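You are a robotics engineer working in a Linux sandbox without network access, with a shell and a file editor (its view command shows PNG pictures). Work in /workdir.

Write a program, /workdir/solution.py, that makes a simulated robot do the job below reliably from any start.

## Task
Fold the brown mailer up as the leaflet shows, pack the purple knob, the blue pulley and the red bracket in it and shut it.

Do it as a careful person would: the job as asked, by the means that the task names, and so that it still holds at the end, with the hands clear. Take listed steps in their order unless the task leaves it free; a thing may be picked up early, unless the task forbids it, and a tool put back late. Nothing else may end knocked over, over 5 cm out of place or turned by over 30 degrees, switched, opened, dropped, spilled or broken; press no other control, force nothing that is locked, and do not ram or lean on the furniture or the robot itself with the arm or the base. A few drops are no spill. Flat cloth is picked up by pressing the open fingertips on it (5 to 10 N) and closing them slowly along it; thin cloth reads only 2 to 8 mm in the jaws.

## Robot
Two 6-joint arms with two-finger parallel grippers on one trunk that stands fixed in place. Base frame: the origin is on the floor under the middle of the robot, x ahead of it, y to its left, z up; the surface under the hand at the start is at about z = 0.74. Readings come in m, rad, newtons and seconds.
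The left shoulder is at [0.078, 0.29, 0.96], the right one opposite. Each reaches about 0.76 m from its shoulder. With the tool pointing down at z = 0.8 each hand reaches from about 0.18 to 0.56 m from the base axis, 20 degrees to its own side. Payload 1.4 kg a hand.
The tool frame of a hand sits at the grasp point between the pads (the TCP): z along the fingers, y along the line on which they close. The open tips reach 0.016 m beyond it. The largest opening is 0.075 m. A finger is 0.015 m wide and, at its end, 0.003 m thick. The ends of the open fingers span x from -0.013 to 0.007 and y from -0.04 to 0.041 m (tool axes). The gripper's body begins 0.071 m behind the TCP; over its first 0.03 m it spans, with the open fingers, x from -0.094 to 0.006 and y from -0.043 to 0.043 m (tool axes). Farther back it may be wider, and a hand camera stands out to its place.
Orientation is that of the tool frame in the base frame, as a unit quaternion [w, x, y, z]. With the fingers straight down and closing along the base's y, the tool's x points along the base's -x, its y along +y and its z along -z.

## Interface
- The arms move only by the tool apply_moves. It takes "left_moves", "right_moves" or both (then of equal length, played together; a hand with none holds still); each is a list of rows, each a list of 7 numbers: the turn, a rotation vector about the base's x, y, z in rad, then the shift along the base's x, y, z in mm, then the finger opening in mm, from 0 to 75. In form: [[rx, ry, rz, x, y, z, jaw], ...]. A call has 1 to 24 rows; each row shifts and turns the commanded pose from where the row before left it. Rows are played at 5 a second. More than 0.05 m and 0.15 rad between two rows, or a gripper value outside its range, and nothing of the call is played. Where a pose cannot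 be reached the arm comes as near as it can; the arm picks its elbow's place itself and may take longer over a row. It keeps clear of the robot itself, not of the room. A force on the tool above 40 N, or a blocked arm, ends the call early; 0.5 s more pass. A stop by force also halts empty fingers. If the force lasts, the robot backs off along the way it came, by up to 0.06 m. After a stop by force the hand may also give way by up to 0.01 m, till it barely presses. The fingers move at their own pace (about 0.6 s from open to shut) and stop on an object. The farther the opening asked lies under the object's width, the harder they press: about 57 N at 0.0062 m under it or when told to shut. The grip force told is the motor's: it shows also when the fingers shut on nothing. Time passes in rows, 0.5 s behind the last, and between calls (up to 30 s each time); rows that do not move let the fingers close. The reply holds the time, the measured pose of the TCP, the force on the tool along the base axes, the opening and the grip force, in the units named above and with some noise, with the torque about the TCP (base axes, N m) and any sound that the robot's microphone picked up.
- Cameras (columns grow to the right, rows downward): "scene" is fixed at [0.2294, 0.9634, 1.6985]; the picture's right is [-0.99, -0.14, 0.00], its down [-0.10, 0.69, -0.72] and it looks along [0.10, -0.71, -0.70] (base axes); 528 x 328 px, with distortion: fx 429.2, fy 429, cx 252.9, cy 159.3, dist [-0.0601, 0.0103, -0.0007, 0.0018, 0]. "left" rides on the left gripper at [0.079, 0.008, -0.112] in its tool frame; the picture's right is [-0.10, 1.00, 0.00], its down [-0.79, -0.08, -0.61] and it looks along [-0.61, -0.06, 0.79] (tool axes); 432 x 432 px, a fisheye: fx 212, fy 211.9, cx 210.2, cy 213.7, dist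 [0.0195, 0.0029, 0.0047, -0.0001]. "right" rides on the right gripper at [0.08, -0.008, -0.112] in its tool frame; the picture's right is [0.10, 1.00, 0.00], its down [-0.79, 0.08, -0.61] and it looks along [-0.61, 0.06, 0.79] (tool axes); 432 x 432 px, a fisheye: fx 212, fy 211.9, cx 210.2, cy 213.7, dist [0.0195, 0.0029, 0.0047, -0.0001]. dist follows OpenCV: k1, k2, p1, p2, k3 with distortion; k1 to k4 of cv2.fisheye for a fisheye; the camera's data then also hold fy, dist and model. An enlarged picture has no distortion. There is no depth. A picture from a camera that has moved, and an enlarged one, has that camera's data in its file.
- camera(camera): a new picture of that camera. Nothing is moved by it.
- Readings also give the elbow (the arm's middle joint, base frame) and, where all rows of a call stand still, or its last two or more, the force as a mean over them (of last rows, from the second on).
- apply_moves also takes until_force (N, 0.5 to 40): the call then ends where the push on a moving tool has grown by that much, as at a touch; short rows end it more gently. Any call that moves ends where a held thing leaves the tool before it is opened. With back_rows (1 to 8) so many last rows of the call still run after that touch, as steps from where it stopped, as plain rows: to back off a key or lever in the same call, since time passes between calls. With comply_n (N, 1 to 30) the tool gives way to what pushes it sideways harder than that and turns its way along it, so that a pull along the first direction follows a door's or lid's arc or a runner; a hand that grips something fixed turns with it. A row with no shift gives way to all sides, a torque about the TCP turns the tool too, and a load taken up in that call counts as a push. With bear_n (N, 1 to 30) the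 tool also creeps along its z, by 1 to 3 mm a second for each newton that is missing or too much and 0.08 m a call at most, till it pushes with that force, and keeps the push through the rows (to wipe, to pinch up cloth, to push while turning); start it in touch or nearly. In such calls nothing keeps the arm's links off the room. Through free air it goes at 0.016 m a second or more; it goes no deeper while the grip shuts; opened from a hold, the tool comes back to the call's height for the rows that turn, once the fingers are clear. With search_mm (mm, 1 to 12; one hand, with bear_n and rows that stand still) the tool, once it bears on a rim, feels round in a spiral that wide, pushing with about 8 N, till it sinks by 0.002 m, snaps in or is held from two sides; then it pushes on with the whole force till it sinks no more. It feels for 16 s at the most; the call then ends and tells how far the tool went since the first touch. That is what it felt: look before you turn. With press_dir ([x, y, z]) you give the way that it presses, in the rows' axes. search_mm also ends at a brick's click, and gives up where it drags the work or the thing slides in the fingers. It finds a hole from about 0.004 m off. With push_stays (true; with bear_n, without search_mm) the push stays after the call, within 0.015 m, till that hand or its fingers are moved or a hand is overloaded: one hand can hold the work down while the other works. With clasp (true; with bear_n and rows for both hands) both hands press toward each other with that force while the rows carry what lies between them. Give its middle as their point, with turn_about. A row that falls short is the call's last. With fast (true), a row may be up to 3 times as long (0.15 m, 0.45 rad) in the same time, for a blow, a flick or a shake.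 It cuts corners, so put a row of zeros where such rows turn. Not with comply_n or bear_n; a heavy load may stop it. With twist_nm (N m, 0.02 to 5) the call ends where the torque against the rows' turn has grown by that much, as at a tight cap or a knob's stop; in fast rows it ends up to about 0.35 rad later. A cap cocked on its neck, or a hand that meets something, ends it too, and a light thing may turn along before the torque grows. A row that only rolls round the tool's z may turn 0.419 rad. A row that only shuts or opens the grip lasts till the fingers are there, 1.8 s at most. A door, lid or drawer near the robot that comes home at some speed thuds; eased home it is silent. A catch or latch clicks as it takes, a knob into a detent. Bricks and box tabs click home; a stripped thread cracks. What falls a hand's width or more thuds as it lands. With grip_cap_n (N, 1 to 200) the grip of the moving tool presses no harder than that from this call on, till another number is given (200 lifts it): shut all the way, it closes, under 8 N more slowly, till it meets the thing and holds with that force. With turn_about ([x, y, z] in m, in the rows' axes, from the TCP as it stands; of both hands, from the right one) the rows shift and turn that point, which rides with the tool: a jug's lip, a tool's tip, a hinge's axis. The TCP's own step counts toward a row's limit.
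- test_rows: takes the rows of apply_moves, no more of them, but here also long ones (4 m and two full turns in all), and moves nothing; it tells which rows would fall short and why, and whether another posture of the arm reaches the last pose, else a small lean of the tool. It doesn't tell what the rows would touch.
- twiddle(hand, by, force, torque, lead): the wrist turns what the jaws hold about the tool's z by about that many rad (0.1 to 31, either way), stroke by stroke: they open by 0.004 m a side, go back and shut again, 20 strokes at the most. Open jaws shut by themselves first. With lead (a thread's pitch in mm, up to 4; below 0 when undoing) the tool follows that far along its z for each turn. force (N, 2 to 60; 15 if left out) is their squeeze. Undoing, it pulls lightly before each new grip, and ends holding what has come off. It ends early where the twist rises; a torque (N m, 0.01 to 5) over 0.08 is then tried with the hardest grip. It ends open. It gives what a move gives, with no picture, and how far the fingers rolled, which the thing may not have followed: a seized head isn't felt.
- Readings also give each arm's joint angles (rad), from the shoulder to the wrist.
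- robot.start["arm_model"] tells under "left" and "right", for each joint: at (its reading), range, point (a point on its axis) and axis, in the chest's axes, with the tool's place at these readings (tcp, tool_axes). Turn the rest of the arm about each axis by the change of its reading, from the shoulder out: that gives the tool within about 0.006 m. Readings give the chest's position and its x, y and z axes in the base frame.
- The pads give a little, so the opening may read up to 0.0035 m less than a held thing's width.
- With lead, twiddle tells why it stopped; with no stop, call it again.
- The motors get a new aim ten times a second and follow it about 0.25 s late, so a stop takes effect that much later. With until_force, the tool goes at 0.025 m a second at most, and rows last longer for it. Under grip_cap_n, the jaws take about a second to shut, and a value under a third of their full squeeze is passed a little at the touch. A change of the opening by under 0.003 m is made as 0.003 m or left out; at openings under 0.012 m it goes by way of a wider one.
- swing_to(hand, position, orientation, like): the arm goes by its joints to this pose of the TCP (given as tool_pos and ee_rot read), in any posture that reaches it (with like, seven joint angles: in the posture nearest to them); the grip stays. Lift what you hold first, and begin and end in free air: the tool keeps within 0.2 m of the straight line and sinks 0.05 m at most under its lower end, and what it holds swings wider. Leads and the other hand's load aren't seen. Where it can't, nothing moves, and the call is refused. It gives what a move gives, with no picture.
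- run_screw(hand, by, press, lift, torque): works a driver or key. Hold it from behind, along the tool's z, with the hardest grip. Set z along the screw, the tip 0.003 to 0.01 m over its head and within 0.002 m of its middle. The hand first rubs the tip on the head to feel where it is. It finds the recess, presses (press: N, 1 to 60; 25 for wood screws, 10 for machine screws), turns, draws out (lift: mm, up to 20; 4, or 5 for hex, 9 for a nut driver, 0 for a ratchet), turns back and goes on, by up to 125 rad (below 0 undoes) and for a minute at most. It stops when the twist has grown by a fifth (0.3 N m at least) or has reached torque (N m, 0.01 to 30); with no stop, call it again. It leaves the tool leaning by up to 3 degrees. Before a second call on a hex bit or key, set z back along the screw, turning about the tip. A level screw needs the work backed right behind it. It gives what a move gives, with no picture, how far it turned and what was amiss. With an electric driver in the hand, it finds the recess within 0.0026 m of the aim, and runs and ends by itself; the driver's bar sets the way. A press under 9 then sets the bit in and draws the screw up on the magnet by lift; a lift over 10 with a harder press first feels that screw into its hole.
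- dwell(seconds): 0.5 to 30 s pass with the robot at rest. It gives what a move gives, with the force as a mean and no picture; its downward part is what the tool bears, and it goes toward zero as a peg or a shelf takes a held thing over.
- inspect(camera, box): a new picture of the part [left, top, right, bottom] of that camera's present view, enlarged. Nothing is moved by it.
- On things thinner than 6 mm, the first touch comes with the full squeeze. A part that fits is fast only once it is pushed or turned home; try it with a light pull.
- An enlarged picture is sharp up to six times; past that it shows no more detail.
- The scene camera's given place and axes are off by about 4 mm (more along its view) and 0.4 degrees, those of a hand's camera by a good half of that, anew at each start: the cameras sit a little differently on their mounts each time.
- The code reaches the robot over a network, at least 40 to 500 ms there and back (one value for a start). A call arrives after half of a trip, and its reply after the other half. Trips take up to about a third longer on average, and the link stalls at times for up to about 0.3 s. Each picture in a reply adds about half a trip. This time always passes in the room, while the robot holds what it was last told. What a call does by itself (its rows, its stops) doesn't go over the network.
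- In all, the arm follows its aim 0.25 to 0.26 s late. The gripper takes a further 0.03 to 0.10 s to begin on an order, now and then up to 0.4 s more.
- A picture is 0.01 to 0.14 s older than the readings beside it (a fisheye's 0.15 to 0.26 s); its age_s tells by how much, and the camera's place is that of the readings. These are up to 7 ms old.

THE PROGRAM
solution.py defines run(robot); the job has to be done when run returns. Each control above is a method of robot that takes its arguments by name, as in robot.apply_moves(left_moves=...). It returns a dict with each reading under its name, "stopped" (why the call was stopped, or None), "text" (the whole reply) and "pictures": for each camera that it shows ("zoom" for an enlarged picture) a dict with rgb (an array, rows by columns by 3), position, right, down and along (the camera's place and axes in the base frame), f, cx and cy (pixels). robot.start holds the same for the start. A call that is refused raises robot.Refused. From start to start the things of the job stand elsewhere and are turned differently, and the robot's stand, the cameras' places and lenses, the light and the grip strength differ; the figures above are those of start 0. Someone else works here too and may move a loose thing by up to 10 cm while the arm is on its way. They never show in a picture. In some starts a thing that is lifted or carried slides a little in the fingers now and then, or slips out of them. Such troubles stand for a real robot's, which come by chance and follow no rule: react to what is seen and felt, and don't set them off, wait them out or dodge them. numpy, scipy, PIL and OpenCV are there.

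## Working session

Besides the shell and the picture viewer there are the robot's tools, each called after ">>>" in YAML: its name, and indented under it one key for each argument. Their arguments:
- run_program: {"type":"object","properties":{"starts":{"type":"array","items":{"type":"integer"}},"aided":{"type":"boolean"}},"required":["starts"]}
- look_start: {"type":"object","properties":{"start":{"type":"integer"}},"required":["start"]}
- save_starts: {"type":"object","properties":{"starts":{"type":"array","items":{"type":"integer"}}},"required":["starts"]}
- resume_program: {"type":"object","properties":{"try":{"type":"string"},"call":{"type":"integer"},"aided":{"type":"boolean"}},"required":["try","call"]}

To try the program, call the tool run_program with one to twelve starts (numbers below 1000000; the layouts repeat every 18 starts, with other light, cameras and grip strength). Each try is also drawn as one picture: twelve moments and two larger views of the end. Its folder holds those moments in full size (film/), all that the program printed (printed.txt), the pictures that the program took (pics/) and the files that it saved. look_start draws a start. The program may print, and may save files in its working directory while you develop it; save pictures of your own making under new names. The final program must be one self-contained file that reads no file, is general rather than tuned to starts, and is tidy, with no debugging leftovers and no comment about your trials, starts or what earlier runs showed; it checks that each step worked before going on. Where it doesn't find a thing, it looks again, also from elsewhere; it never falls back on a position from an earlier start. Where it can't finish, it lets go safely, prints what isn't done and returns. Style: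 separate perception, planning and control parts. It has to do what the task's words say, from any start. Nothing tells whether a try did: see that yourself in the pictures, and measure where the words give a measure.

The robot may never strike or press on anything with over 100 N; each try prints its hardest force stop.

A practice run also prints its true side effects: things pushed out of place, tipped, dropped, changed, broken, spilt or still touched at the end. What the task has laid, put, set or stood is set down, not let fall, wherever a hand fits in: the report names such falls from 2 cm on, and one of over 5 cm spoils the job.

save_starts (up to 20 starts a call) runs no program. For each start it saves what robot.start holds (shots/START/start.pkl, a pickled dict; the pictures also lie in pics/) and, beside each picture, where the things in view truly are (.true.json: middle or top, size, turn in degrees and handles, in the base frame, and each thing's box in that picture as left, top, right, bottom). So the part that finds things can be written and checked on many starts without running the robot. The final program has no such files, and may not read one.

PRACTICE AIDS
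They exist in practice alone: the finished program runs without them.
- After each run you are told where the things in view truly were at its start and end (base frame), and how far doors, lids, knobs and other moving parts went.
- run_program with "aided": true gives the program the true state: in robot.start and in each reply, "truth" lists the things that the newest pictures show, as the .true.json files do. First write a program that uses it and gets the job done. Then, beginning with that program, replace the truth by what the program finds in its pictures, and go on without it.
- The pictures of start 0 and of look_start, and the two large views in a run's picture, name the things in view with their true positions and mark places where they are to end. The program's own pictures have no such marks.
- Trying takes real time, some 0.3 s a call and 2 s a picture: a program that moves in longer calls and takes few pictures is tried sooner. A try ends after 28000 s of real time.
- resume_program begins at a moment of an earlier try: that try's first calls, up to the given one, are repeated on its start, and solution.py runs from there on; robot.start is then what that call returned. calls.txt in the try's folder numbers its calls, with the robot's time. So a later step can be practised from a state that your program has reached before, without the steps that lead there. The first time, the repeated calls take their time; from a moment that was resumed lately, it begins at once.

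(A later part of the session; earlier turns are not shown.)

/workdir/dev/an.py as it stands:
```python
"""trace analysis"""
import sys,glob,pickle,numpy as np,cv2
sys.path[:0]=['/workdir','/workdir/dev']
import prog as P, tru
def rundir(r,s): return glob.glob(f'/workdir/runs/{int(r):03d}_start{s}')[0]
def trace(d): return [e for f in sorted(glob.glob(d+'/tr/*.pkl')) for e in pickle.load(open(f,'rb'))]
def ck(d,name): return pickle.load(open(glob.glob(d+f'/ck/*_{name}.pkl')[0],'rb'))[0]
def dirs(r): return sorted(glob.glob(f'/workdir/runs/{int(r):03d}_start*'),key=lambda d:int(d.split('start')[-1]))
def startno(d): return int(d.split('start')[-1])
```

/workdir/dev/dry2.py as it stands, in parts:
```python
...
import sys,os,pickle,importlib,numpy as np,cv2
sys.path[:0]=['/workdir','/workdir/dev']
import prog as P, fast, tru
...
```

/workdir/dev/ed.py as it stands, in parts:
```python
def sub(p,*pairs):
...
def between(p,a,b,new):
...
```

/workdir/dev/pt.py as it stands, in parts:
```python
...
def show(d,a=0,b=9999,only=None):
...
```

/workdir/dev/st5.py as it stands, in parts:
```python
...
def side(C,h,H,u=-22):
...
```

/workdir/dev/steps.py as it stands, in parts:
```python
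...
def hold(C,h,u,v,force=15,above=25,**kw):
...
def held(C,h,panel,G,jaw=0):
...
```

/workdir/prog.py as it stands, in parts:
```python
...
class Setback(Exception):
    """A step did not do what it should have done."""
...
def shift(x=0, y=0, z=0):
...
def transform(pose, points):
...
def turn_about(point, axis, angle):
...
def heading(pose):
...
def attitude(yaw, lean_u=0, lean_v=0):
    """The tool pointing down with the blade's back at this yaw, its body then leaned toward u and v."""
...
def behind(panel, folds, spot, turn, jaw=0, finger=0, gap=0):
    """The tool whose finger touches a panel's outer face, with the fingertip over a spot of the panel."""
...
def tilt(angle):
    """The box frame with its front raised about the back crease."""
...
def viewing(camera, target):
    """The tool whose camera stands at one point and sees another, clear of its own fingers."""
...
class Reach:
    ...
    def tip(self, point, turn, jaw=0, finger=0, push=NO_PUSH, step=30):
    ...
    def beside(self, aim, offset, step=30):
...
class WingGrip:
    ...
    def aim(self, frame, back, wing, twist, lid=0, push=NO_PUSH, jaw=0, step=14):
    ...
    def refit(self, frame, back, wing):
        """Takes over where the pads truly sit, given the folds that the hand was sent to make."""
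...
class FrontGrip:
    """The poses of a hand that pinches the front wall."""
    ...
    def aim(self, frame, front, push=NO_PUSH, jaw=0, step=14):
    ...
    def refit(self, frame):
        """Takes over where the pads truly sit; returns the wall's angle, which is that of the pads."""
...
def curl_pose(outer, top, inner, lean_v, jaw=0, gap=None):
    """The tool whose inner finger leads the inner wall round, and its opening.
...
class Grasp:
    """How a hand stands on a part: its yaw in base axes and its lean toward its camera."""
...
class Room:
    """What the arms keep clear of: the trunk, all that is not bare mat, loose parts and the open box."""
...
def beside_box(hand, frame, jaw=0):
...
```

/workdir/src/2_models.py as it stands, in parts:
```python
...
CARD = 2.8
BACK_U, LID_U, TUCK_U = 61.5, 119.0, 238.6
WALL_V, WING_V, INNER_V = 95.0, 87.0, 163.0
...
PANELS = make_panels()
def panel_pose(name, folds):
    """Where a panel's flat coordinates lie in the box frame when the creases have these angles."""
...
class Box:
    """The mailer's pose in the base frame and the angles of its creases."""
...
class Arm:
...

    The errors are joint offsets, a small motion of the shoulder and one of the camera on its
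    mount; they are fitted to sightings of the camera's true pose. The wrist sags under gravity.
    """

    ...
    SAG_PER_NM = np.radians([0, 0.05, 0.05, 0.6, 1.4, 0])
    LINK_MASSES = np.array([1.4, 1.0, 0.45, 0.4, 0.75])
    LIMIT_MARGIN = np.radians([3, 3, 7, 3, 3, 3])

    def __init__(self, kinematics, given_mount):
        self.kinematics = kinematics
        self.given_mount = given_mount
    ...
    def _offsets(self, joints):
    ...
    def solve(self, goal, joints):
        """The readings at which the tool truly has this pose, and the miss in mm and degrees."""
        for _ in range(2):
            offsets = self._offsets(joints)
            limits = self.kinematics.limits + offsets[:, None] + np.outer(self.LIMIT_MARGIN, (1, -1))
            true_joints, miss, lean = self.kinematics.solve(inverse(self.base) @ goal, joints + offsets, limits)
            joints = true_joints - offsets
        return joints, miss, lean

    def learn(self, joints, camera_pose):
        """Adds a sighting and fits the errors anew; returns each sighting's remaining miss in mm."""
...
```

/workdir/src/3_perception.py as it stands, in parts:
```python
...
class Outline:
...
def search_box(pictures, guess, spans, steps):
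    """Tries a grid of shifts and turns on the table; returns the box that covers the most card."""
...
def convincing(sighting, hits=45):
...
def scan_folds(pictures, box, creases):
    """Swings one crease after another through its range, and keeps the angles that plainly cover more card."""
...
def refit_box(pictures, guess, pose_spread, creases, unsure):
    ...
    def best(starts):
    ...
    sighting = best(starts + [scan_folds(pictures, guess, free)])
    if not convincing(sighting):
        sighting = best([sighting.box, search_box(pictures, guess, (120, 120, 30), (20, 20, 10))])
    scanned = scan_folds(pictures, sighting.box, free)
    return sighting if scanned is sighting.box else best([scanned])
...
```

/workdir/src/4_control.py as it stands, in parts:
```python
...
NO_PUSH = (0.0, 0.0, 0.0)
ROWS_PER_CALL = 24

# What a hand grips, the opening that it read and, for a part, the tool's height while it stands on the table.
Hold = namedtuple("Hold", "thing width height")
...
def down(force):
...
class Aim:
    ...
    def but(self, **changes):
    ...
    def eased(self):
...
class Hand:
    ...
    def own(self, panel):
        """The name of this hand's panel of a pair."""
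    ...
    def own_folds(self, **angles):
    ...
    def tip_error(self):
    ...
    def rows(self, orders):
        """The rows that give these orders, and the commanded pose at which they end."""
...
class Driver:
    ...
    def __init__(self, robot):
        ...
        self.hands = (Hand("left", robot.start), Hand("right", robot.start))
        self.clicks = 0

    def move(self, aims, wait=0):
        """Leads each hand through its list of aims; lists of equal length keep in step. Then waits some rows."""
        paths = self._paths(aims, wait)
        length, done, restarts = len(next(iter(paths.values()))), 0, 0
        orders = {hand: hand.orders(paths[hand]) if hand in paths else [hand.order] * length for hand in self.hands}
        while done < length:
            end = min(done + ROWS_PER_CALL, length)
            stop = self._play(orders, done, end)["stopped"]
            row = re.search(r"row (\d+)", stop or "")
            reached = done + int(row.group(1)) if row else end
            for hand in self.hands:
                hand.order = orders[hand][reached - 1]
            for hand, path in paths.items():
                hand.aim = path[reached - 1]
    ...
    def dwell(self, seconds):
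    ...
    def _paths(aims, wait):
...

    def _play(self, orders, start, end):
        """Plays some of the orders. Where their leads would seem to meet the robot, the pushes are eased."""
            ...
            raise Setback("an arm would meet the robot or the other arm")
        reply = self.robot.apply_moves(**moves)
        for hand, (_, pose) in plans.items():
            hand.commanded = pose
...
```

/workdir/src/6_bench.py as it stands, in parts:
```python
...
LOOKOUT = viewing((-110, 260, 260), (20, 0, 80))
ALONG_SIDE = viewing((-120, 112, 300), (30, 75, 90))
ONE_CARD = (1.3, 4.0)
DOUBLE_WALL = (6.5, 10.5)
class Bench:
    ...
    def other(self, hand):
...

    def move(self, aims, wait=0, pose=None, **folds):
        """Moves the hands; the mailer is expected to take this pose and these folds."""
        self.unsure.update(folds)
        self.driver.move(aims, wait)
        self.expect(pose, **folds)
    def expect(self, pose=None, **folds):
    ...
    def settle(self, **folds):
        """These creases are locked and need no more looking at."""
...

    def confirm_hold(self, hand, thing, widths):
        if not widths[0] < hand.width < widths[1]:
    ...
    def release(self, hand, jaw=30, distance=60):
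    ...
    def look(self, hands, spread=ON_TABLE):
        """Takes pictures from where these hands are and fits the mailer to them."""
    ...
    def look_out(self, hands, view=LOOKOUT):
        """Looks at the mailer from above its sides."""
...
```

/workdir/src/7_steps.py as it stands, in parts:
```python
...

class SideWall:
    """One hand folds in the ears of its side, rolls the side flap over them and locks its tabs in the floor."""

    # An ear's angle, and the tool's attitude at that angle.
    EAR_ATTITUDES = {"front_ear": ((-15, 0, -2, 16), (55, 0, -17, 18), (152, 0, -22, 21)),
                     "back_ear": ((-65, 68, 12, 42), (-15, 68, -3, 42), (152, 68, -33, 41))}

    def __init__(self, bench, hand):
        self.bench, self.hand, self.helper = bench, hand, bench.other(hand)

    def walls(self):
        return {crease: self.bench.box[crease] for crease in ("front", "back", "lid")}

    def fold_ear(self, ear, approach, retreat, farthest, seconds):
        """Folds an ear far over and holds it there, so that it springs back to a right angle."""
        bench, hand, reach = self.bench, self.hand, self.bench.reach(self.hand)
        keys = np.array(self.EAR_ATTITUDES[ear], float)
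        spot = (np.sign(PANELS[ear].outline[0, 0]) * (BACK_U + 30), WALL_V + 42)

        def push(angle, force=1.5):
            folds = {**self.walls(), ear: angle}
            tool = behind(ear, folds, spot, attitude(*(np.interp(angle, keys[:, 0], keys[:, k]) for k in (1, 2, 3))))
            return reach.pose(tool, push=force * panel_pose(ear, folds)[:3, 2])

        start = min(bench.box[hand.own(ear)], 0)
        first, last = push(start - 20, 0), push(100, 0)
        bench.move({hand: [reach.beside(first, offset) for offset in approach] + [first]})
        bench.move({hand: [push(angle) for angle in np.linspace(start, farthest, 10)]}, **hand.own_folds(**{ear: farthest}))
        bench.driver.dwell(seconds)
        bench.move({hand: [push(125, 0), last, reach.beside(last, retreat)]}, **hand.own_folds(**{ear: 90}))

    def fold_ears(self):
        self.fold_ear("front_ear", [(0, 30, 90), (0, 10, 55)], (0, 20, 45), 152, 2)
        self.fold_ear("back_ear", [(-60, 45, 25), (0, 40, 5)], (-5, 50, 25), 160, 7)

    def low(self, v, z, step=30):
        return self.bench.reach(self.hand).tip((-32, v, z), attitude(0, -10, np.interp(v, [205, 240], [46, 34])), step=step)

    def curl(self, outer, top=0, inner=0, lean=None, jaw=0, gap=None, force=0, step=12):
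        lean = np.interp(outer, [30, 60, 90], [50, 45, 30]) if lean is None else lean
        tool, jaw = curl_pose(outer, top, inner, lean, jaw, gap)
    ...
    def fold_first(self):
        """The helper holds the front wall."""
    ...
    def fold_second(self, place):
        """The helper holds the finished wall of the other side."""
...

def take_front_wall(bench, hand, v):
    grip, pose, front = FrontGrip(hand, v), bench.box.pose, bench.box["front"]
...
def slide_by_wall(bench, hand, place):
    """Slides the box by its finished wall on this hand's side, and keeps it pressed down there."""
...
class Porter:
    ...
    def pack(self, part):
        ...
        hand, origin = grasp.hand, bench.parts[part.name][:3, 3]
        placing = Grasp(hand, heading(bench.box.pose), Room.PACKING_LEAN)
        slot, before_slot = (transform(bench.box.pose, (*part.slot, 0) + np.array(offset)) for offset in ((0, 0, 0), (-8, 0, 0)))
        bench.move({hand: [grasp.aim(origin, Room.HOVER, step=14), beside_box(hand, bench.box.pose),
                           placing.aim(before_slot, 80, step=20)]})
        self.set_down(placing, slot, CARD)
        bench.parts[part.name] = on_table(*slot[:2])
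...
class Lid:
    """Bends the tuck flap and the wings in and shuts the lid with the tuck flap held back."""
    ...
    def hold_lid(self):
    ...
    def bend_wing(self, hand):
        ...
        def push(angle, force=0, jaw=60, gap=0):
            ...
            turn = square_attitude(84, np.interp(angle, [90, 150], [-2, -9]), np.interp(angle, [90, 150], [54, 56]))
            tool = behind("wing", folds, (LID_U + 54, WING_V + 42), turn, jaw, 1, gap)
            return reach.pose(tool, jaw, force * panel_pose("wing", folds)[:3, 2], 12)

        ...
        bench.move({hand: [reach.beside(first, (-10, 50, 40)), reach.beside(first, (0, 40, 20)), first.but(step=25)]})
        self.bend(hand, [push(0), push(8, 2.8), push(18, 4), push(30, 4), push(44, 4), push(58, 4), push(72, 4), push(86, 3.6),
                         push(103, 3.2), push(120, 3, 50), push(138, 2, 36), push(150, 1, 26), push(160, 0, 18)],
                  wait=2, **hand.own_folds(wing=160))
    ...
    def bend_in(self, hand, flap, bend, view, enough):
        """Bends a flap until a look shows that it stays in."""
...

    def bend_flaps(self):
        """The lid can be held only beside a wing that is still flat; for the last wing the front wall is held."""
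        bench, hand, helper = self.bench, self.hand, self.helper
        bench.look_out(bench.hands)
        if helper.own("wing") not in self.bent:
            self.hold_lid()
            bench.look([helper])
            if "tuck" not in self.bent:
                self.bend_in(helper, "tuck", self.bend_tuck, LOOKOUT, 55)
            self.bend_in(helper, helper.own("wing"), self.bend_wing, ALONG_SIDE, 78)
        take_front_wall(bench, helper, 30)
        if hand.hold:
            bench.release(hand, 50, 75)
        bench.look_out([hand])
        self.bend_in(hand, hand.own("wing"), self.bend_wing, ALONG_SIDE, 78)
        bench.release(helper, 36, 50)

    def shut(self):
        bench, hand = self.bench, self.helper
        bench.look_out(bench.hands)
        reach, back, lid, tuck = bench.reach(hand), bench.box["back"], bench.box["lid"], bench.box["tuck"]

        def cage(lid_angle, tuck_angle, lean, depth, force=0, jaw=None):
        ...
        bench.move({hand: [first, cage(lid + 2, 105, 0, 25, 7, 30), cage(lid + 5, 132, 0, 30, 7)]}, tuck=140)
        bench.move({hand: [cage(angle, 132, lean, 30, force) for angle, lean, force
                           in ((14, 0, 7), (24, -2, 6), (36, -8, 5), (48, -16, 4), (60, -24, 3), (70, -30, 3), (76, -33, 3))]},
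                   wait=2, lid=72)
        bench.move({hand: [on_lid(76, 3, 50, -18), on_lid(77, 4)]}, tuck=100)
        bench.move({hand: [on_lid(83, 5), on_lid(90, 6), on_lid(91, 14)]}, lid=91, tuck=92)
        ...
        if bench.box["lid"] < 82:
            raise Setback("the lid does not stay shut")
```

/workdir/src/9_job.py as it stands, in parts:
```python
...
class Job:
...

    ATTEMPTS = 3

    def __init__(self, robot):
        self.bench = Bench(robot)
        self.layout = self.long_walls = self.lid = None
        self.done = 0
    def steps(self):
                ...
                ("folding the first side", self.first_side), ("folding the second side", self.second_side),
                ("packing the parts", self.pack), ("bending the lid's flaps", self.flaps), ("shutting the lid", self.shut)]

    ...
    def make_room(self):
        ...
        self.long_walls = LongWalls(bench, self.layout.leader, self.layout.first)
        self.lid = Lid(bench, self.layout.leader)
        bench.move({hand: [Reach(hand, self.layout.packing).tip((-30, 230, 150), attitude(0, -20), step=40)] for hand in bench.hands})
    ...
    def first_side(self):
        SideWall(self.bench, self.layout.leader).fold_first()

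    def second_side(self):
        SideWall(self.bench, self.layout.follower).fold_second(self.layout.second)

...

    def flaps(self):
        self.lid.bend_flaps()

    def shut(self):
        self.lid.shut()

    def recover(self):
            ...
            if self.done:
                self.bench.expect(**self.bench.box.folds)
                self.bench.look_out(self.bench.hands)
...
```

```bash
cd /workdir; cat > /tmp/e1.py <<'E'
import sys; sys.path.insert(0,'/workdir/dev')
from ed import *
sub('2_models.py',
'''    LIMIT_MARGIN = np.radians([3, 3, 7, 3, 3, 3])
''','''    LIMIT_MARGIN = np.radians([3, 3, 7, 3, 3, 3])
    OFFSET_DOUBT = np.radians([0, 0, 0, 2, 2, 2])
''',
'''        """The readings at which the tool truly has this pose, and the miss in mm and degrees."""
        for _ in range(2):
            offsets = self._offsets(joints)
            limits = self.kinematics.limits + offsets[:, None] + np.outer(self.LIMIT_MARGIN, (1, -1))
''','''        """The readings at which the tool truly has this pose, and the miss in mm and degrees.

        A joint's range binds its reading and its true angle alike.
        """
        for _ in range(2):
            offsets = self._offsets(joints)
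            limits = self.kinematics.limits + np.c_[np.maximum(offsets, self.OFFSET_DOUBT) + self.LIMIT_MARGIN,
                                                    np.minimum(offsets, -self.OFFSET_DOUBT) - self.LIMIT_MARGIN]
''')
sub('4_control.py',
'ROWS_PER_CALL = 24\n','ROWS_PER_CALL = 24\nFULL_GRIP = 200\n',
'''        self.clicks = 0

    def move(self, aims, wait=0):
        """Leads each hand through its list of aims; lists of equal length keep in step. Then waits some rows."""
        paths = self._paths(aims, wait)
        length, done, restarts = len(next(iter(paths.values()))), 0, 0
        orders = {hand: hand.orders(paths[hand]) if hand in paths else [hand.order] * length for hand in self.hands}
''','''        self.grip = FULL_GRIP
        self.clicks = 0

    def move(self, aims, wait=0, grip=FULL_GRIP):
        """Leads each hand through its list of aims; lists of equal length keep in step. Then waits some rows.

        A lighter grip holds only for the hands that have aims.
        """
        paths = self._paths(aims, wait)
        length, done, restarts = len(next(iter(paths.values()))), 0, 0
        orders = {hand: hand.orders(paths[hand]) if hand in paths else [hand.order] * length
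                  for hand in (self.hands if grip == FULL_GRIP else paths)}
''',
'''self._play(orders, done, end)["stopped"]''','''self._play(orders, done, end, grip)["stopped"]''',
'''            for hand in self.hands:
                hand.order = orders[hand][reached - 1]
''','''            for hand, sequence in orders.items():
                hand.order = sequence[reached - 1]
''',
'def _play(self, orders, start, end):','def _play(self, orders, start, end, grip):',
'''        reply = self.robot.apply_moves(**moves)
''','''        reply = self.robot.apply_moves(**moves, **({} if grip == self.grip else {"grip_cap_n": grip}))
        self.grip = grip
''')
sub('6_bench.py',
'ALONG_SIDE = viewing((-120, 112, 300), (30, 75, 90))','PAST_WING = viewing((-120, 50, 300), (30, 75, 90))',
'def move(self, aims, wait=0, pose=None, **folds):','def move(self, aims, wait=0, pose=None, grip=FULL_GRIP, **folds):',
'self.driver.move(aims, wait)','self.driver.move(aims, wait, grip)',
'''    def confirm_hold(''','''    def expect_rest(self):
        """With no hand on the card, no crease stays folded past a right angle."""
        self.expect(**{crease: min(angle, 90) for crease, angle in self.box.folds.items() if crease not in self.settled})

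    def confirm_hold(''')
sub('3_perception.py',
'''    if not convincing(sighting):
        sighting = best([sighting.box, search_box(pictures, guess, (120, 120, 30), (20, 20, 10))])
''','''    for _ in range(2):
        if not convincing(sighting):
            guess = scan_folds(pictures, search_box(pictures, guess, (120, 120, 30), (20, 20, 10)), free)
            sighting = best([sighting.box, guess])
''')

between('7_steps.py','class SideWall:','def take_front_wall','''class SideWall:
    """One hand folds in the ears of its side, rolls the side flap over them and locks its tabs in the floor.

    A subclass says how the other hand holds the mailer meanwhile.
    """

    # An ear's angle, and the tool's attitude at that angle.
    EAR_ATTITUDES = {"front_ear": ((-15, 0, -2, 16), (55, 0, -17, 18), (152, 0, -22, 21)),
                     "back_ear": ((-65, 68, 12, 42), (-15, 68, -3, 42), (152, 68, -33, 41))}

    def __init__(self, bench, hand):
        self.bench, self.hand, self.helper = bench, hand, bench.other(hand)
        self.clicks_before_rolling = None

    def fold(self):
        """Goes on from the state that the pictures show."""
        self.hold_mailer()
        if self.clicks_before_rolling is None:
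            self.fold_ears()
            self.lift_flap()
        if self.angle("outer") < 80:
            self.square_walls()
            self.roll()
        else:
            self.bench.move({self.hand: [self.astride(100, 130, 44), self.astride(88, 70, 44)]})
        self.seat_tabs()
        self.lock()

    def angle(self, crease):
        return self.bench.box[self.hand.own(crease)]

    def walls(self):
        return {crease: self.bench.box[crease] for crease in ("front", "back", "lid")}

    def fold_ear(self, ear, approach, retreat, farthest, seconds):
        """Folds an ear far over and holds it there, so that it springs back to a right angle."""
        bench, hand, reach = self.bench, self.hand, self.bench.reach(self.hand)
        keys = np.array(self.EAR_ATTITUDES[ear], float)
        spot = (np.sign(PANELS[ear].outline[0, 0]) * (BACK_U + 30), WALL_V + 42)

        def push(angle, force=1.5):
            folds = {**self.walls(), ear: angle}
            tool = behind(ear, folds, spot, attitude(*(np.interp(angle, keys[:, 0], keys[:, k]) for k in (1, 2, 3))))
            return reach.pose(tool, push=force * panel_pose(ear, folds)[:3, 2])

        start = min(self.angle(ear), 0)
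        first, last = push(start - 20, 0), push(100, 0)
        bench.move({hand: [reach.beside(first, offset) for offset in approach] + [first]})
        bench.move({hand: [push(angle) for angle in np.linspace(start, farthest, 10)]}, **hand.own_folds(**{ear: farthest}))
        bench.driver.dwell(seconds)
        bench.move({hand: [push(125, 0), last, reach.beside(last, retreat)]}, **hand.own_folds(**{ear: 90}))

    def fold_ears(self):
        bench = self.bench
        for _ in range(3):
            if self.angle("front_ear") < 70:
                self.fold_ear("front_ear", [(0, 30, 90), (0, 10, 55)], (0, 20, 45), 152, 2)
            if self.angle("back_ear") < 70:
                self.fold_ear("back_ear", [(-60, 45, 25), (0, 40, 5)], (-5, 50, 25), 160, 7)
                if "back" not in bench.settled:
                    bench.expect(back=bench.box["back"] - 12)
            bench.look_out([self.hand])
            if min(self.angle("front_ear"), self.angle("back_ear")) >= 70:
                return
        raise Setback(f"the {self.hand.name} ears do not stay in")

    def low(self, v, z, step=30):
        return self.bench.reach(self.hand).tip((-32, v, z), attitude(0, -10, np.interp(v, [205, 240], [46, 34])), step=step)

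    def curl(self, outer, top=0, inner=0, lean=None, jaw=0, gap=None, force=0, step=12):
        lean = np.interp(outer, [30, 60, 90], [50, 45, 30]) if lean is None else lean
        tool, jaw = curl_pose(outer, top, inner, lean, jaw, gap)
        normal = panel_pose("inner", {"outer": outer, "top": top, "inner": inner})[:3, 2]
        return self.bench.reach(self.hand).pose(tool, jaw, force * normal, step)

    def astride(self, v, z, jaw, push=NO_PUSH, step=30):
        return self.bench.reach(self.hand).tip((-22, v, z), attitude(0, -24), jaw, push=push, step=step)

    def lift_flap(self):
        """The helper lifts the flap's edge off the table and lowers it onto a finger, which bends it up for good."""
        bench, hand, helper = self.bench, self.hand, self.helper
        if self.angle("outer") > 10:
            return
        before, (lifting, lifted, resting) = bench.box, self.lifting()
        bench.move({hand: [self.low(215, 100), self.low(245, 45), self.low(238, 5)], helper: lifting}, pose=lifted.pose, **lifted.folds)
        bench.move({hand: [self.low(205, 5, 10)]})
        bench.move({hand: [self.curl(outer) for outer in (16, 21, 26, 30)], helper: lifting[::-1]},
                   pose=before.pose, **{**before.folds, hand.own("outer"): 28})
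        bench.move({hand: [self.curl(36, force=1), self.curl(46, force=1)], helper: [resting]}, wait=3, **hand.own_folds(outer=46))
        bench.move({hand: [self.curl(30), self.curl(12), self.low(245, 10), self.low(250, 70)]}, **hand.own_folds(outer=18))
        bench.look_out([hand])
        if self.angle("outer") < 8:
            raise Setback(f"the {hand.name} flap stays flat")

    def roll(self):
        """A flap that has been rolled before stays curled, and is met from the side."""
        bench, hand, reach = self.bench, self.hand, self.bench.reach(self.hand)
        level = self.curl(90, 90, lean=20, jaw=60, gap=10, force=3)
        if self.clicks_before_rolling is None:
            bench.move({hand: [self.low(230, 130), self.low(245, 30), self.low(235, 5), self.low(205, 5, 10), self.curl(25)]})
            bench.move({hand: [self.curl(outer, force=1) for outer in (40, 52, 64, 77, 90)]}, **hand.own_folds(outer=90))
            self.clicks_before_rolling = bench.driver.clicks
            way = [self.curl(90, 20, lean=28, force=2.5), self.curl(90, 45, lean=25, jaw=25, force=3),
                   self.curl(90, 68, lean=23, jaw=50, gap=20, force=3)]
        else:
            way = [reach.beside(level, (-10, 110, 70)), reach.beside(level, (0, 110, 8)), reach.beside(level, (0, 30, 8), 12)]
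        bench.move({hand: way + [level]}, **hand.own_folds(outer=90, top=90))
        bench.move({hand: [self.curl(90, 90, inner, lean, jaw, gap, force, 5) for inner, lean, jaw, gap, force
                           in ((15, 15, 60, 3, 3), (32, 9, 50, 0, 3), (47, 3, 40, 0, 2), (62, 0, 30, 0, 1))]},
                   **hand.own_folds(inner=60))

    def seat_tabs(self):
        """A hard pinch brings the tabs over their slots; as it eases they slide down, and the wall stays thin."""
        bench, hand = self.bench, self.hand
        bench.move({hand: [self.astride(82.7, 22, 34), self.astride(82.7, 3, 34, step=6), self.astride(82.7, 3, 34, down(6))]}, wait=1)
        bench.move({hand: [self.astride(82.7, 5, 34), self.astride(87.7, 5, 20), self.astride(WALL_V, 6, 0)]}, wait=4,
                   **hand.own_folds(top=75, inner=105, front_ear=90, back_ear=90))
        pinched = hand.width
        for _ in range(3):
            for grip in (16, 9, 5):
                bench.move({hand: [self.astride(WALL_V, 3, 0, down(6))]}, wait=3, grip=grip)
            if hand.width < pinched + 1.4:
                break
            bench.move({hand: [self.astride(WALL_V, 10, 0)]}, wait=2, grip=2)
            bench.move({hand: [self.astride(WALL_V, 10, 0)]}, wait=3)
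        opened = self.astride(WALL_V, 5, 30)
        bench.move({hand: [opened]}, wait=1, grip=bench.driver.grip)
        bench.move({hand: [bench.reach(hand).beside(opened, (-6, 0, 68))]})
        if not DOUBLE_WALL[0] < pinched < DOUBLE_WALL[1]:
            raise Setback(f"the {hand.name} inner wall did not go down: the jaws closed to {pinched:.1f} mm")

    def is_locked(self):
        return self.bench.driver.clicks >= self.clicks_before_rolling + 2

    def lock(self):
        """Presses on the wall's top till both tabs have clicked into their slots."""
        bench, hand, reach = self.bench, self.hand, self.bench.reach(self.hand)
        turn = attitude(-65, -18, 8)
        for u in (-5, -30, 12):
            above = reach.tip((u - 5, 93, 82), turn)
            bench.move({hand: [above, reach.tip((u, 93, 62), turn, step=6), reach.tip((u, 93, 61), turn, push=down(19))]}, wait=5)
            bench.move({hand: [reach.tip((u, 93, 62), turn), above]})
            if self.is_locked():
                bench.settle(**hand.own_folds(outer=90, top=81, inner=98, front_ear=90, back_ear=90))
                return
        raise Setback(f"the tabs of the {hand.name} wall did not click")


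class FirstSideWall(SideWall):
    """The helper holds the front wall upright; the back wall has to stand by itself."""

    def __init__(self, bench, hand):
        super().__init__(bench, hand)
        self.grip = FrontGrip(self.helper)

    def hold_mailer(self):
        bench, helper = self.bench, self.helper
        bench.look_out([self.hand])
        if not helper.hold:
            take_front_wall(bench, helper, FrontGrip.SPOT)
        bench.expect(front=self.grip.refit(bench.box.pose))
        front = 88 if self.angle("outer") < 10 else 92
        bench.move({helper: [self.grip.aim(bench.box.pose, front), self.grip.aim(bench.box.pose, front, down(12))]}, front=front)

    def lifting(self):
        """The helper's aims that lift the flap's edge, the mailer at their end and the aim that holds it down again."""
        pose = self.bench.box.pose
        self.grip.refit(pose)
        return ([self.grip.aim(shift(z=z) @ pose, 88, step=20) for z in (0, 18, 35, 50)], Box(pose @ tilt(24), {"front": 64}),
                self.grip.aim(pose, 92, down(12)))

    def lean_of_back(self):
        """Pictures tell the lid's place better than the shares that its two creases have in it."""
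        return self.bench.box["back"] + 0.6 * self.bench.box["lid"]

    def nudge_back(self, angle):
        bench, hand, reach = self.bench, self.hand, self.bench.reach(self.hand)

        def push(back, lid=0, force=0):
            return reach.pose(behind("lid", {"back": back, "lid": lid}, (195, 76), attitude(0, 0, 50)), push=(-force, 0, 0))

        first, last = push(self.lean_of_back() - 9), push(77)
        bench.move({hand: [reach.tip((10, 210, 120), attitude(0, 0, 50)), reach.beside(first, (0, 90, 0)), first]})
        bench.move({hand: [push(angle - 6, 0, 1), push(angle, 3, 1.5)]}, wait=4, back=angle, lid=0)
        bench.move({hand: [push(angle - 3), last, reach.beside(last, (0, 95, 0))]})

    def square_walls(self):
        """The flap clears the wing only while the back wall leans back a little, and the ear only while it leans no more."""
        angle = 85
        for _ in range(4):
            self.nudge_back(angle)
            self.bench.look_out([self.hand])
            if self.lean_of_back() > 84.5:
                return
            angle += min(86.5 - self.lean_of_back(), 4)
        raise Setback("the back wall does not stay up")


class SecondSideWall(SideWall):
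    """The helper holds the finished wall of the other side."""

    def __init__(self, bench, hand, place):
        super().__init__(bench, hand)
        self.place = place

    def hold_mailer(self):
        slide_by_wall(self.bench, self.helper, self.place)

    def lifting(self):
        pose, holding = self.bench.box.pose, self.helper.aim
        hinge = transform(pose, (0, 98.3 * self.helper.side, CARD / 2))
        rolls = [turn_about(hinge, self.hand.side * pose[:3, 0], angle) for angle in (0, 3, 6, 9)]
        return [holding.eased().but(pose=roll @ holding.pose) for roll in rolls], Box(rolls[-1] @ pose), holding

    def square_walls(self):
        """The finished side holds them square."""


''')
sub('7_steps.py',
'''            tool = behind("wing", folds, (LID_U + 54, WING_V + 42), turn, jaw, 1, gap)
''','''            lever = np.interp(angle, [0, 18, 44, 72, 120, 138], [38, 36, 32, 30, 30, 34])
            tool = behind("wing", folds, (LID_U + 56, WING_V + lever), turn, jaw, 1, gap)
''',
'''[push(0), push(8, 2.8), push(18, 4), push(30, 4), push(44, 4), push(58, 4), push(72, 4), push(86, 3.6),
                         push(103, 3.2), push(120, 3, 50), push(138, 2, 36), push(150, 1, 26), push(160, 0, 18)],''',
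'''[push(0), push(8, 2.8), push(18, 4), push(30, 4.2), push(44, 4.4), push(58, 4.4), push(72, 4.4), push(86, 4.2),
                         push(103, 3.8), push(120, 3.4, 50), push(138, 2, 36), push(150, 1, 26), push(160, 0, 18)],''')
between('7_steps.py','    def bend_flaps(self):','    def shut(self):','''    def bend_flaps(self):
        """The lid can be held only beside a wing that is still flat; after that the front wall is held."""
        bench, hand, helper = self.bench, self.hand, self.helper
        bench.look_out(bench.hands)
        if "tuck" not in self.bent:
            self.hold_lid()
            bench.look([helper])
            self.bend_in(helper, "tuck", self.bend_tuck, LOOKOUT, 55)
        for bender in (helper, hand):
            holder = bench.other(bender)
            if bender.own("wing") not in self.bent:
                if not holder.hold:
                    take_front_wall(bench, holder, 30)
                if bender.hold:
                    bench.release(bender, 50, 75 if bender.hold.thing == "lid" else 50)
                    bench.look_out([bender])
                self.bend_in(bender, bender.own("wing"), self.bend_wing, PAST_WING, 84)
        for holder in bench.hands:
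            if holder.hold:
                bench.release(holder, 36, 50)

''')
sub('7_steps.py',
'''        bench.move({hand: [cage(angle, 132, lean, 30, force) for angle, lean, force
                           in ((14, 0, 7), (24, -2, 6), (36, -8, 5), (48, -16, 4), (60, -24, 3), (70, -30, 3), (76, -33, 3))]},
                   wait=2, lid=72)
''','''        closing = [cage(angle, 132, lean, 30, force) for angle, lean, force
                   in ((14, 0, 7), (24, -2, 6), (36, -8, 5), (48, -16, 4), (60, -24, 3), (70, -30, 3), (76, -33, 3))]
        bench.move({hand: closing[:4]}, wait=2, lid=46)
        if np.linalg.norm(hand.tip_error()) > 20:
            bench.move({hand: [aim.eased() for aim in closing[2::-1]] + [first, reach.beside(first, (0, 0, 25))]}, lid=12, tuck=80)
            self.bent -= {"wing", "wing_r"}
            raise Setback("a wing has met the top of its wall")
        bench.move({hand: closing[4:]}, wait=2, lid=72)
''',
'''            raise Setback("the lid does not stay shut")
''','''            raise Setback("the lid does not stay shut")

    def close(self):
        if len(self.bent) < 3:
            self.bend_flaps()
        self.shut()
''',
'''        slot, before_slot = (transform(bench.box.pose, (*part.slot, 0) + np.array(offset)) for offset in ((0, 0, 0), (-8, 0, 0)))
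        bench.move({hand: [grasp.aim(origin, Room.HOVER, step=14), beside_box(hand, bench.box.pose),
                           placing.aim(before_slot, 80, step=20)]})
''','''        slot, before_slot = (transform(bench.box.pose, (*part.slot, 0) + np.array(offset)) for offset in ((0, 0, 0), (-8, 0, 0)))
        bench.move({hand: [placing.aim(before_slot, 80, step=20)]})
''',
'''        placing = Grasp(hand, heading(bench.box.pose), Room.PACKING_LEAN)
''','''        bench.move({hand: [grasp.aim(origin, Room.HOVER, step=14), beside_box(hand, bench.box.pose)]})
        bench.look_out([bench.other(hand)])
        placing = Grasp(hand, heading(bench.box.pose), Room.PACKING_LEAN)
''')
sub('9_job.py',
'ATTEMPTS = 3','ATTEMPTS = 4',
'self.layout = self.long_walls = self.lid = None','self.layout = self.long_walls = self.side_walls = self.lid = None',
'''("packing the parts", self.pack), ("bending the lid's flaps", self.flaps), ("shutting the lid", self.shut)]''','''("packing the parts", self.pack), ("shutting the lid", self.shut)]''',
'''        self.lid = Lid(''','''        self.side_walls = FirstSideWall(bench, self.layout.leader), SecondSideWall(bench, self.layout.follower, self.layout.second)
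        self.lid = Lid(''',
'SideWall(self.bench, self.layout.leader).fold_first()','self.side_walls[0].fold()',
'SideWall(self.bench, self.layout.follower).fold_second(self.layout.second)','self.side_walls[1].fold()\n        self.bench.settle(front=90, back=90)',
'''    def flaps(self):
        self.lid.bend_flaps()

    def shut(self):
        self.lid.shut()
''','''    def shut(self):
        self.lid.close()
''',
'self.bench.expect(**self.bench.box.folds)','self.bench.expect_rest()')
E
python3 /tmp/e1.py && python3 dev/build.py; for s in 9 10; do python3 dev/pt.py 65 $s 330 500 L | grep -A8 'shut:' | cut -c1-150 | head -12; done; sed -n 80,140p dev/dry2.py
```

```text
416 616s shut:2018 T(377,44,3) d[11,-3,0,0,0,0] L-1 |L e-2,-1,0 r0 w36.2 |R e-1,-2,-3 r0 w60.3
418 616s LOOK shut:2018 T(377,44,3) d[9,-3,0,0,0,0] L-1 w84/94 wR87/93 fit 395 0.83
420 620s shut:2030 T(377,44,3) d[9,-3,0,0,0,0] L-1 |L e-2,0,0 r0 w33.1 |R e1,-3,-3 r1 w0.0
422 622s shut:2032 T(377,44,3) d[9,-3,0,0,0,0] L9/-1 T138 |L e-11,2,-5 r2 w24.9
424 626s shut:2033 T(380,45,2) d[12,-2,0,0,0,0] L81/72 T126/140 w89/94 |L e-6,3,-4 r1 w33.6
426 628s shut:2036 T(373,46,3) d[5,-1,0,0,0,0] L76/72 T100 |L e5,4,-3 r1 w62.3
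428 630s shut:2037 T(371,46,3) d[3,-1,0,0,0,0] L91 T89/92 |L e1,5,-3 r2 w62.1
431 644s shut:2039 T(371,46,3) d[3,-1,0,0,0,0] L91 |L e2,1,1 r1 w62.3
433 646s shut:2040 T(371,46,3) d[3,-1,0,0,0,0] L91 |L e-1,2,-1 r0 w62.3 |R e0,-1,-3 r0 w0.0
435 646s LOOK shut:2040 T(371,46,3) d[9,-3,0,0,0,0] L91/87 w89/94 fit 439 0.85
   # 435 STEP shutting the lid True
435 646s shutting the lid T(371,46,3) d[9,-3,0,0,0,0] L91/87
            Qs=[pr(L) for L in P.OUTLINE.polygons(box)]
            for Q in Qs: cv2.fillPoly(im,[np.int32(Q[:,:2])],(170,205,230))
            for Q in Qs: cv2.polylines(im,[np.int32(Q[:,:2])],True,(30,60,110),1)
            for H in HS:
                for p in pr(H.pts): cv2.circle(im,(int(p[0]),int(p[1])),0,(0,0,200) if H.h=='left' else (200,0,0),1)
            cv2.putText(im,tag,(4,16),0,0.5,(0,0,0),1); ims.append(im)
        s.frames.append(np.hstack(ims)); cv2.imwrite('/workdir/view/a.png',np.vstack(s.frames))
def ready(b):
    x,y=b.box.pose[:2,3]; c=P.on_table(max(330,x+30),np.clip(y,-60,100)); st=b.stride; b.stride=None
    b.move({h:[P.Reach(h,c).pose(P.make_pose(P.TOOL_DOWN,(0,170,210)),75,step=40)] for h in b.hands}); b.stride=st

def dryjob(s,quiet=True,stride=3):
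    """the job on a surveyed bench"""
    real=pickle.load(open('/workdir/dev/benches.pkl','rb'))[s]; b=DryBench(s,quiet,stride); b.mat=real.mat; ready(b)
    j=P.Job.__new__(P.Job); j.bench=b; j.done=1
    P.Porter.sight=lambda self,part,hand,within:self.bench.parts[part.name]
    grip0=P.Porter.grip
    return j
```

```bash
cd /workdir; python3 dev/pt.py 65 9 300 520 L,w,wR,T | cut -c1-170 | tail -52; python3 dev/pt.py 65 5 300 520 L,w,wR,T | cut -c1-170 | tail -30
```

```text
405 732s LOOK bend_in:1992 T(374,45,-5) d[-1,10,0,0,0,0] L1 T76 w34/39 wR78/93 fit 142 0.89
407 736s bend_in:1993 T(374,45,-5) d[-1,10,0,0,0,0] L2 T76 w34/39 wR78/93 |L e1,1,-2 r0 w60.1 |R e3,-2,1 r2 w2.5
411 744s bend_wing:1977 T(374,45,-5) d[-1,10,0,0,0,0] L2 T76 w34/39 wR78/93 |L e-1,-1,-4 r0 w60.1 |R e3,-2,1 r2 w2.5
413 749s bend_wing:1978 T(377,42,-7) d[2,6,0,0,0,-2] L5 T76 w19/160 wR78/93 |L e5,9,2 r2 w18.4 |R e5,-3,1 r3 w2.5
416 759s bend_wing:1982 T(376,42,-6) d[2,7,0,0,0,-2] L1 T76 w34/94 wR78/93 |L e-1,-2,0 r0 w59.8 |R e5,-3,1 r3 w2.5
420 767s bend_in:1989 T(376,42,-6) d[2,7,0,0,0,-2] L2 T76 w34/94 wR78/93 |L e1,0,0 r1 w59.8 |R e5,-3,1 r3 w2.5
421 767s LOOK bend_in:1989 T(376,42,-6) d[-2,10,0,0,0,0] L2 T76 w34/94 wR78/93 fit 164 0.86
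423 771s bend_in:1992 T(376,42,-6) d[-2,10,0,0,0,0] L1 T76 w34/94 wR78/93 |L e-1,-1,-1 r0 w59.8 |R e5,-3,1 r3 w2.5
424 771s LOOK bend_in:1992 T(376,42,-6) d[-2,9,0,0,0,0] L1 T76 w34/39 wR78/91 fit 147 0.89
426 775s bend_in:1993 T(376,43,-6) d[-2,9,0,0,0,0] L2 T76 w34/39 wR78/91 |L e0,0,-2 r0 w59.8 |R e5,-3,1 r3 w2.5
430 783s bend_wing:1977 T(376,43,-6) d[-2,9,0,0,0,0] L1 T76 w34/39 wR78/91 |L e-1,-2,-6 r1 w59.8 |R e5,-3,1 r3 w2.5
432 788s bend_wing:1978 T(379,40,-7) d[1,7,0,0,0,-1] L4 T76 w18/160 wR78/91 |L e4,10,3 r2 w18.4 |R e6,-4,1 r3 w2.5
435 798s bend_wing:1982 T(377,41,-6) d[0,8,0,0,0,0] L1 T76 w34/94 wR78/91 |L e1,2,2 r0 w60.1 |R e6,-4,1 r3 w2.5
439 805s bend_in:1989 T(377,42,-6) d[0,8,0,0,0,0] L2 T76 w34/94 wR78/91 |L e-1,0,-1 r0 w60.1 |R e6,-4,1 r3 w2.5
440 805s LOOK bend_in:1989 T(377,42,-6) d[-1,11,0,0,0,0] L2 T76/73 w34/94 wR78/91 fit 178 0.88
442 810s bend_in:1992 T(377,42,-6) d[-1,11,0,0,0,0] L1 T76/73 w34/94 wR78/91 |L e-1,-1,1 r0 w60.1 |R e6,-4,1 r3 w2.5
443 810s LOOK bend_in:1992 T(377,42,-6) d[-2,9,0,0,0,0] L1 T76/73 w34/39 wR78/90 fit 149 0.89
445 814s bend_in:1993 T(377,42,-6) d[-2,9,0,0,0,0] L2 T76/73 w34/39 wR78/90 |L e1,1,-1 r0 w60.1 |R e6,-4,1 r3 w2.5
   # 445 SETBACK Setback('a flap of the lid does not stay bent on the left side')
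447 816s withdraw:1372 T(377,42,-6) d[-2,9,0,0,0,0] L2 T76/73 w34/39 wR78/90 |L e0,1,1 r0 w72.4
449 819s withdraw:1372 T(377,42,-6) d[-2,10,0,0,0,0] L2 T76/73 w34/39 wR78/90 |R e4,-2,0 r0 w30.2
451 822s recover:2116 T(377,42,-6) d[-2,10,0,0,0,0] L2 T76/73 w34/39 wR78/90 |L e-2,0,-1 r1 w72.4 |R e0,0,0 r0 w30.2
453 822s LOOK recover:2116 T(377,42,-6) d[-1,12,0,0,0,0] L2 T76 w34/38 wR78/86 fit 478 0.89
455 826s bend_flaps:2002 T(377,42,-6) d[-1,12,0,0,0,0] L2 T76 w34/38 wR78/86 |L e-2,0,0 r1 w72.4 |R e1,-3,-1 r0 w30.2
457 826s LOOK bend_flaps:2002 T(377,42,-6) d[-1,12,0,0,0,0] L2 T76/73 w34/37 wR78/86 fit 485 0.89
459 832s take_front_wall:1798 T(377,42,-6) d[-1,12,0,0,0,0] L2 T76/73 w34/37 wR78/86 |R e2,0,-1 r0 w40.3
461 835s take_front_wall:1799 T(380,42,-7) d[2,12,0,0,0,-1] L1 T76/73 w34/37 wR78/86 |R e4,-1,-1 r0 w2.2
463 836s bend_flaps:2012 T(380,41,-7) d[2,12,1,0,0,-1] L1 T76/73 w34/37 wR78/86 |L e-2,-1,0 r0 w72.4 |R e4,-1,-1 r0 w2.2
464 836s LOOK bend_flaps:2012 T(380,41,-7) d[-2,10,0,0,0,0] L1 T76 w34/38 wR78/85 fit 184 0.86
468 845s bend_wing:1977 T(380,41,-7) d[-2,10,0,0,0,0] L1 T76 w34/38 wR78/85 |L e-4,-1,-3 r1 w60.1 |R e4,-1,-1 r0 w2.2
470 850s bend_wing:1978 T(383,37,-9) d[1,6,1,0,0,-3] L5 T76 w19/160 wR78/85 |L e4,7,3 r2 w18.0 |R e4,-2,-1 r2 w2.2
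473 860s bend_wing:1982 T(383,37,-9) d[1,6,0,0,0,-3] L1 T76 w34/94 wR78/85 |L e1,-1,2 r0 w60.5 |R e4,-2,-1 r2 w2.2
477 867s bend_in:1989 T(383,37,-9) d[1,6,0,0,0,-3] L1 T76 w34/94 wR78/85 |L e-1,-1,0 r0 w60.5 |R e4,-2,-1 r2 w2.2
478 867s LOOK bend_in:1989 T(383,37,-9) d[-2,10,0,0,0,0] L1 T76/72 w34/94 wR78/85 fit 174 0.89
480 871s bend_in:1992 T(383,37,-9) d[-2,10,0,0,0,0] L1 T76/72 w34/94 wR78/85 |L e-2,-2,-1 r0 w60.5 |R e4,-2,-1 r2 w2.2
481 871s LOOK bend_in:1992 T(383,37,-9) d[-2,9,0,0,0,0] L1 T76/72 w34/39 wR78/84 fit 142 0.88
483 875s bend_in:1993 T(383,37,-9) d[-2,9,0,0,0,0] L1 T76/72 w34/39 wR78/84 |L e-1,0,0 r0 w60.5 |R e4,-2,-1 r2 w2.2
487 883s bend_wing:1977 T(383,37,-9) d[-2,9,0,0,0,0] L1 T76/72 w34/39 wR78/84 |L e-4,1,-7 r1 w60.5 |R e4,-2,-1 r2 w2.2
489 888s bend_wing:1978 T(384,34,-11) d[0,6,0,0,0,-1] L4 T76/72 w18/160 wR78/84 |L e4,9,3 r2 w18.0 |R e5,-3,-1 r3 w2.2
492 898s bend_wing:1982 T(384,34,-11) d[0,6,0,0,0,-1] L1 T76/72 w33/94 wR78/84 |L e1,1,0 r0 w59.8 |R e5,-4,-1 r3 w2.2
496 906s bend_in:1989 T(384,34,-10) d[0,6,0,0,0,-1] L1 T76/72 w33/94 wR78/84 |L e-2,0,0 r0 w59.8 |R e5,-4,-1 r3 w2.2
497 906s LOOK bend_in:1989 T(384,34,-10) d[-2,10,0,0,0,0] L1 T76/72 w33/36 wR78/85 fit 182 0.87
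499 910s bend_in:1992 T(384,34,-10) d[-2,10,0,0,0,0] L1 T76/72 w33/36 wR78/85 |L e-3,-1,1 r0 w59.8 |R e5,-4,-1 r3 w2.2
500 910s LOOK bend_in:1992 T(384,34,-10) d[-2,9,0,0,0,0] L1 T76/72 w33/38 wR78/84 fit 157 0.92
502 914s bend_in:1993 T(384,34,-10) d[-2,9,0,0,0,0] L1 T76/72 w33/38 wR78/84 |L e-2,1,-2 r1 w59.8 |R e5,-4,-1 r3 w2.2
506 922s bend_wing:1977 T(384,34,-10) d[-2,9,0,0,0,0] L1 T76/72 w33/38 wR78/84 |L e-5,-2,-1 r1 w59.8 |R e5,-3,-1 r2 w2.2
508 926s bend_wing:1978 T(385,36,-9) d[-1,10,0,0,0,1] L2 T76/72 w160 wR78/84 |L e2,5,2 r1 w18.4 |R e6,-3,-1 r2 w2.2
511 936s bend_wing:1982 T(384,36,-9) d[-2,11,0,0,0,1] L-1/2 T76/72 w83/94 wR78/84 |L e-1,0,2 r1 w60.1 |R e6,-3,-1 r2 w2.2
515 944s bend_in:1989 T(385,36,-9) d[-1,10,0,0,0,1] L-1/2 T76/72 w83/94 wR78/84 |L e-2,1,1 r0 w60.1 |R e6,-2,-1 r2 w2.2
516 944s LOOK bend_in:1989 T(385,36,-9) d[-2,9,0,0,0,0] L-1 T76/72 w83/93 wR78/84 fit 203 0.87
518 948s bend_in:1992 T(385,36,-9) d[-2,9,0,0,0,0] L-2 T76/72 w83/93 wR78/84 |L e-2,0,1 r1 w60.1 |R e6,-3,-1 r2 w2.2
519 948s LOOK bend_in:1992 T(385,36,-9) d[-2,9,0,0,0,0] L-2 T76/72 w83 wR78/83 fit 148 0.80
451 734s bend_wing:1978 T(390,-41,6) d[4,3,0,0,0,1] L5/2 T72 w97/104 wR19/160 |L e1,1,-2 r1 w2.2 |R e1,-5,1 r2 w18.1
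454 743s bend_wing:1982 T(390,-41,6) d[4,3,0,0,0,1] L1 T72 w97/104 wR34/94 |L e0,1,-2 r1 w2.2 |R e-2,2,1 r0 w59.6
458 750s bend_in:1989 T(390,-41,6) d[4,3,0,0,0,0] L1 T72 w97/104 wR34/94 |L e0,1,-2 r1 w2.2 |R e-3,3,-2 r0 w59.6
459 750s LOOK bend_in:1989 T(390,-41,6) d[3,-2,0,0,0,-1] L1 T72 w97/104 wR34/93 fit 149 0.82
461 754s bend_in:1992 T(390,-41,6) d[3,-2,0,0,0,-1] L1 T72 w97/104 wR34/93 |L e0,1,-2 r1 w2.2 |R e-2,4,-3 r0 w59.6
462 754s LOOK bend_in:1992 T(390,-41,6) d[2,-7,0,0,0,-1] L1 T72 w97/104 wR34 fit 128 0.87
464 757s bend_in:1993 T(390,-41,6) d[2,-7,0,0,0,-1] L1 T72 w97/104 wR34 |L e0,1,-2 r1 w2.2 |R e-2,4,-5 r1 w59.6
468 765s bend_wing:1977 T(390,-41,6) d[2,-7,0,0,0,-1] L1 T72 w97/104 wR34 |L e0,1,-2 r1 w2.2 |R e-3,3,-7 r1 w59.6
470 770s bend_wing:1978 T(392,-33,9) d[5,0,0,0,0,2] L6/2 T72 w97/104 wR18/160 |L e1,5,-2 r3 w2.2 |R e4,-5,3 r2 w16.6
473 779s bend_wing:1982 T(391,-34,8) d[5,-1,0,0,0,1] L2 T72 w97/104 wR34/94 |L e1,5,-2 r3 w2.2 |R e-2,4,-3 r0 w59.6
477 786s bend_in:1989 T(391,-34,8) d[5,-1,0,0,0,1] L2 T72 w96/104 wR34/94 |L e1,5,-2 r3 w2.2 |R e-2,3,-2 r0 w59.6
478 786s LOOK bend_in:1989 T(391,-34,8) d[4,-1,0,0,0,-1] L2 T72/76 w96/104 wR34/93 fit 109 0.75
480 790s bend_in:1992 T(391,-34,8) d[3,-1,0,0,0,-1] L1 T72/76 w96/104 wR34/93 |L e1,5,-2 r3 w2.2 |R e-1,3,-2 r0 w59.6
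481 790s LOOK bend_in:1992 T(391,-34,8) d[3,-7,0,0,0,-1] L1 T72/76 w96/104 wR34/38 fit 118 0.84
483 793s bend_in:1993 T(391,-34,8) d[3,-7,0,0,0,-1] L2 T72/76 w96/104 wR34/38 |L e1,5,-2 r3 w2.2 |R e-1,3,-5 r1 w59.6
487 801s bend_wing:1977 T(391,-34,8) d[3,-7,0,0,0,-1] L1 T72/76 w96/104 wR34/38 |L e1,5,-2 r3 w2.2 |R e-4,5,-7 r1 w59.6
489 806s bend_wing:1978 T(394,-28,9) d[6,-1,0,0,0,0] L5 T72/76 w96/104 wR21/160 |L e3,9,-2 r4 w2.2 |R e2,-8,0 r3 w19.6
492 815s bend_wing:1982 T(393,-29,8) d[5,-2,0,0,0,-1] L1 T72/76 w96/104 wR34/94 |L e2,9,-2 r3 w2.2 |R e-1,3,-3 r0 w59.9
496 822s bend_in:1989 T(393,-30,8) d[4,-2,0,0,0,-1] L1 T72/76 w96/104 wR34/94 |L e2,9,-2 r3 w2.2 |R e-2,3,-3 r0 w59.9
497 822s LOOK bend_in:1989 T(393,-30,8) d[3,-3,0,0,0,-1] L1 T72 w96/104 wR34/93 fit 149 0.84
499 826s bend_in:1992 T(392,-30,8) d[3,-3,0,0,0,-2] L1 T72 w96/104 wR34/93 |L e2,9,-2 r3 w2.2 |R e-1,5,-3 r0 w59.9
500 826s LOOK bend_in:1992 T(392,-30,8) d[2,-8,0,0,0,-1] L1 T72 w96/104 wR34 fit 118 0.84
502 829s bend_in:1993 T(392,-30,8) d[2,-8,0,0,0,-1] L1 T72 w96/104 wR34 |L e2,9,-2 r3 w2.2 |R e-1,3,-5 r0 w59.9
   # 502 SETBACK Setback('a flap of the lid does not stay bent on the right side')
504 831s withdraw:1372 T(392,-30,8) d[2,-8,0,0,0,-1] L1 T72 w96/104 wR34 |R e-2,4,-2 r1 w71.8
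506 834s withdraw:1372 T(392,-30,8) d[2,-8,0,0,0,-1] L1 T72 w96/104 wR34 |L e0,0,0 r0 w30.3
508 837s recover:2116 T(392,-30,8) d[2,-8,0,0,0,-1] L1 T72 w96/104 wR34 |L e-1,1,2 r0 w30.3 |R e-2,6,-4 r1 w71.8
510 837s LOOK recover:2116 T(392,-30,8) d[0,-7,0,0,0,-1] L1 T72 w96/103 wR34/38 fit 408 0.82
   # 510 STEP bending the lid's flaps False
510 837s bending the lid's flaps T(392,-30,8) d[0,-7,0,0,0,-1] L1 T72 w96/103 wR34/38
```

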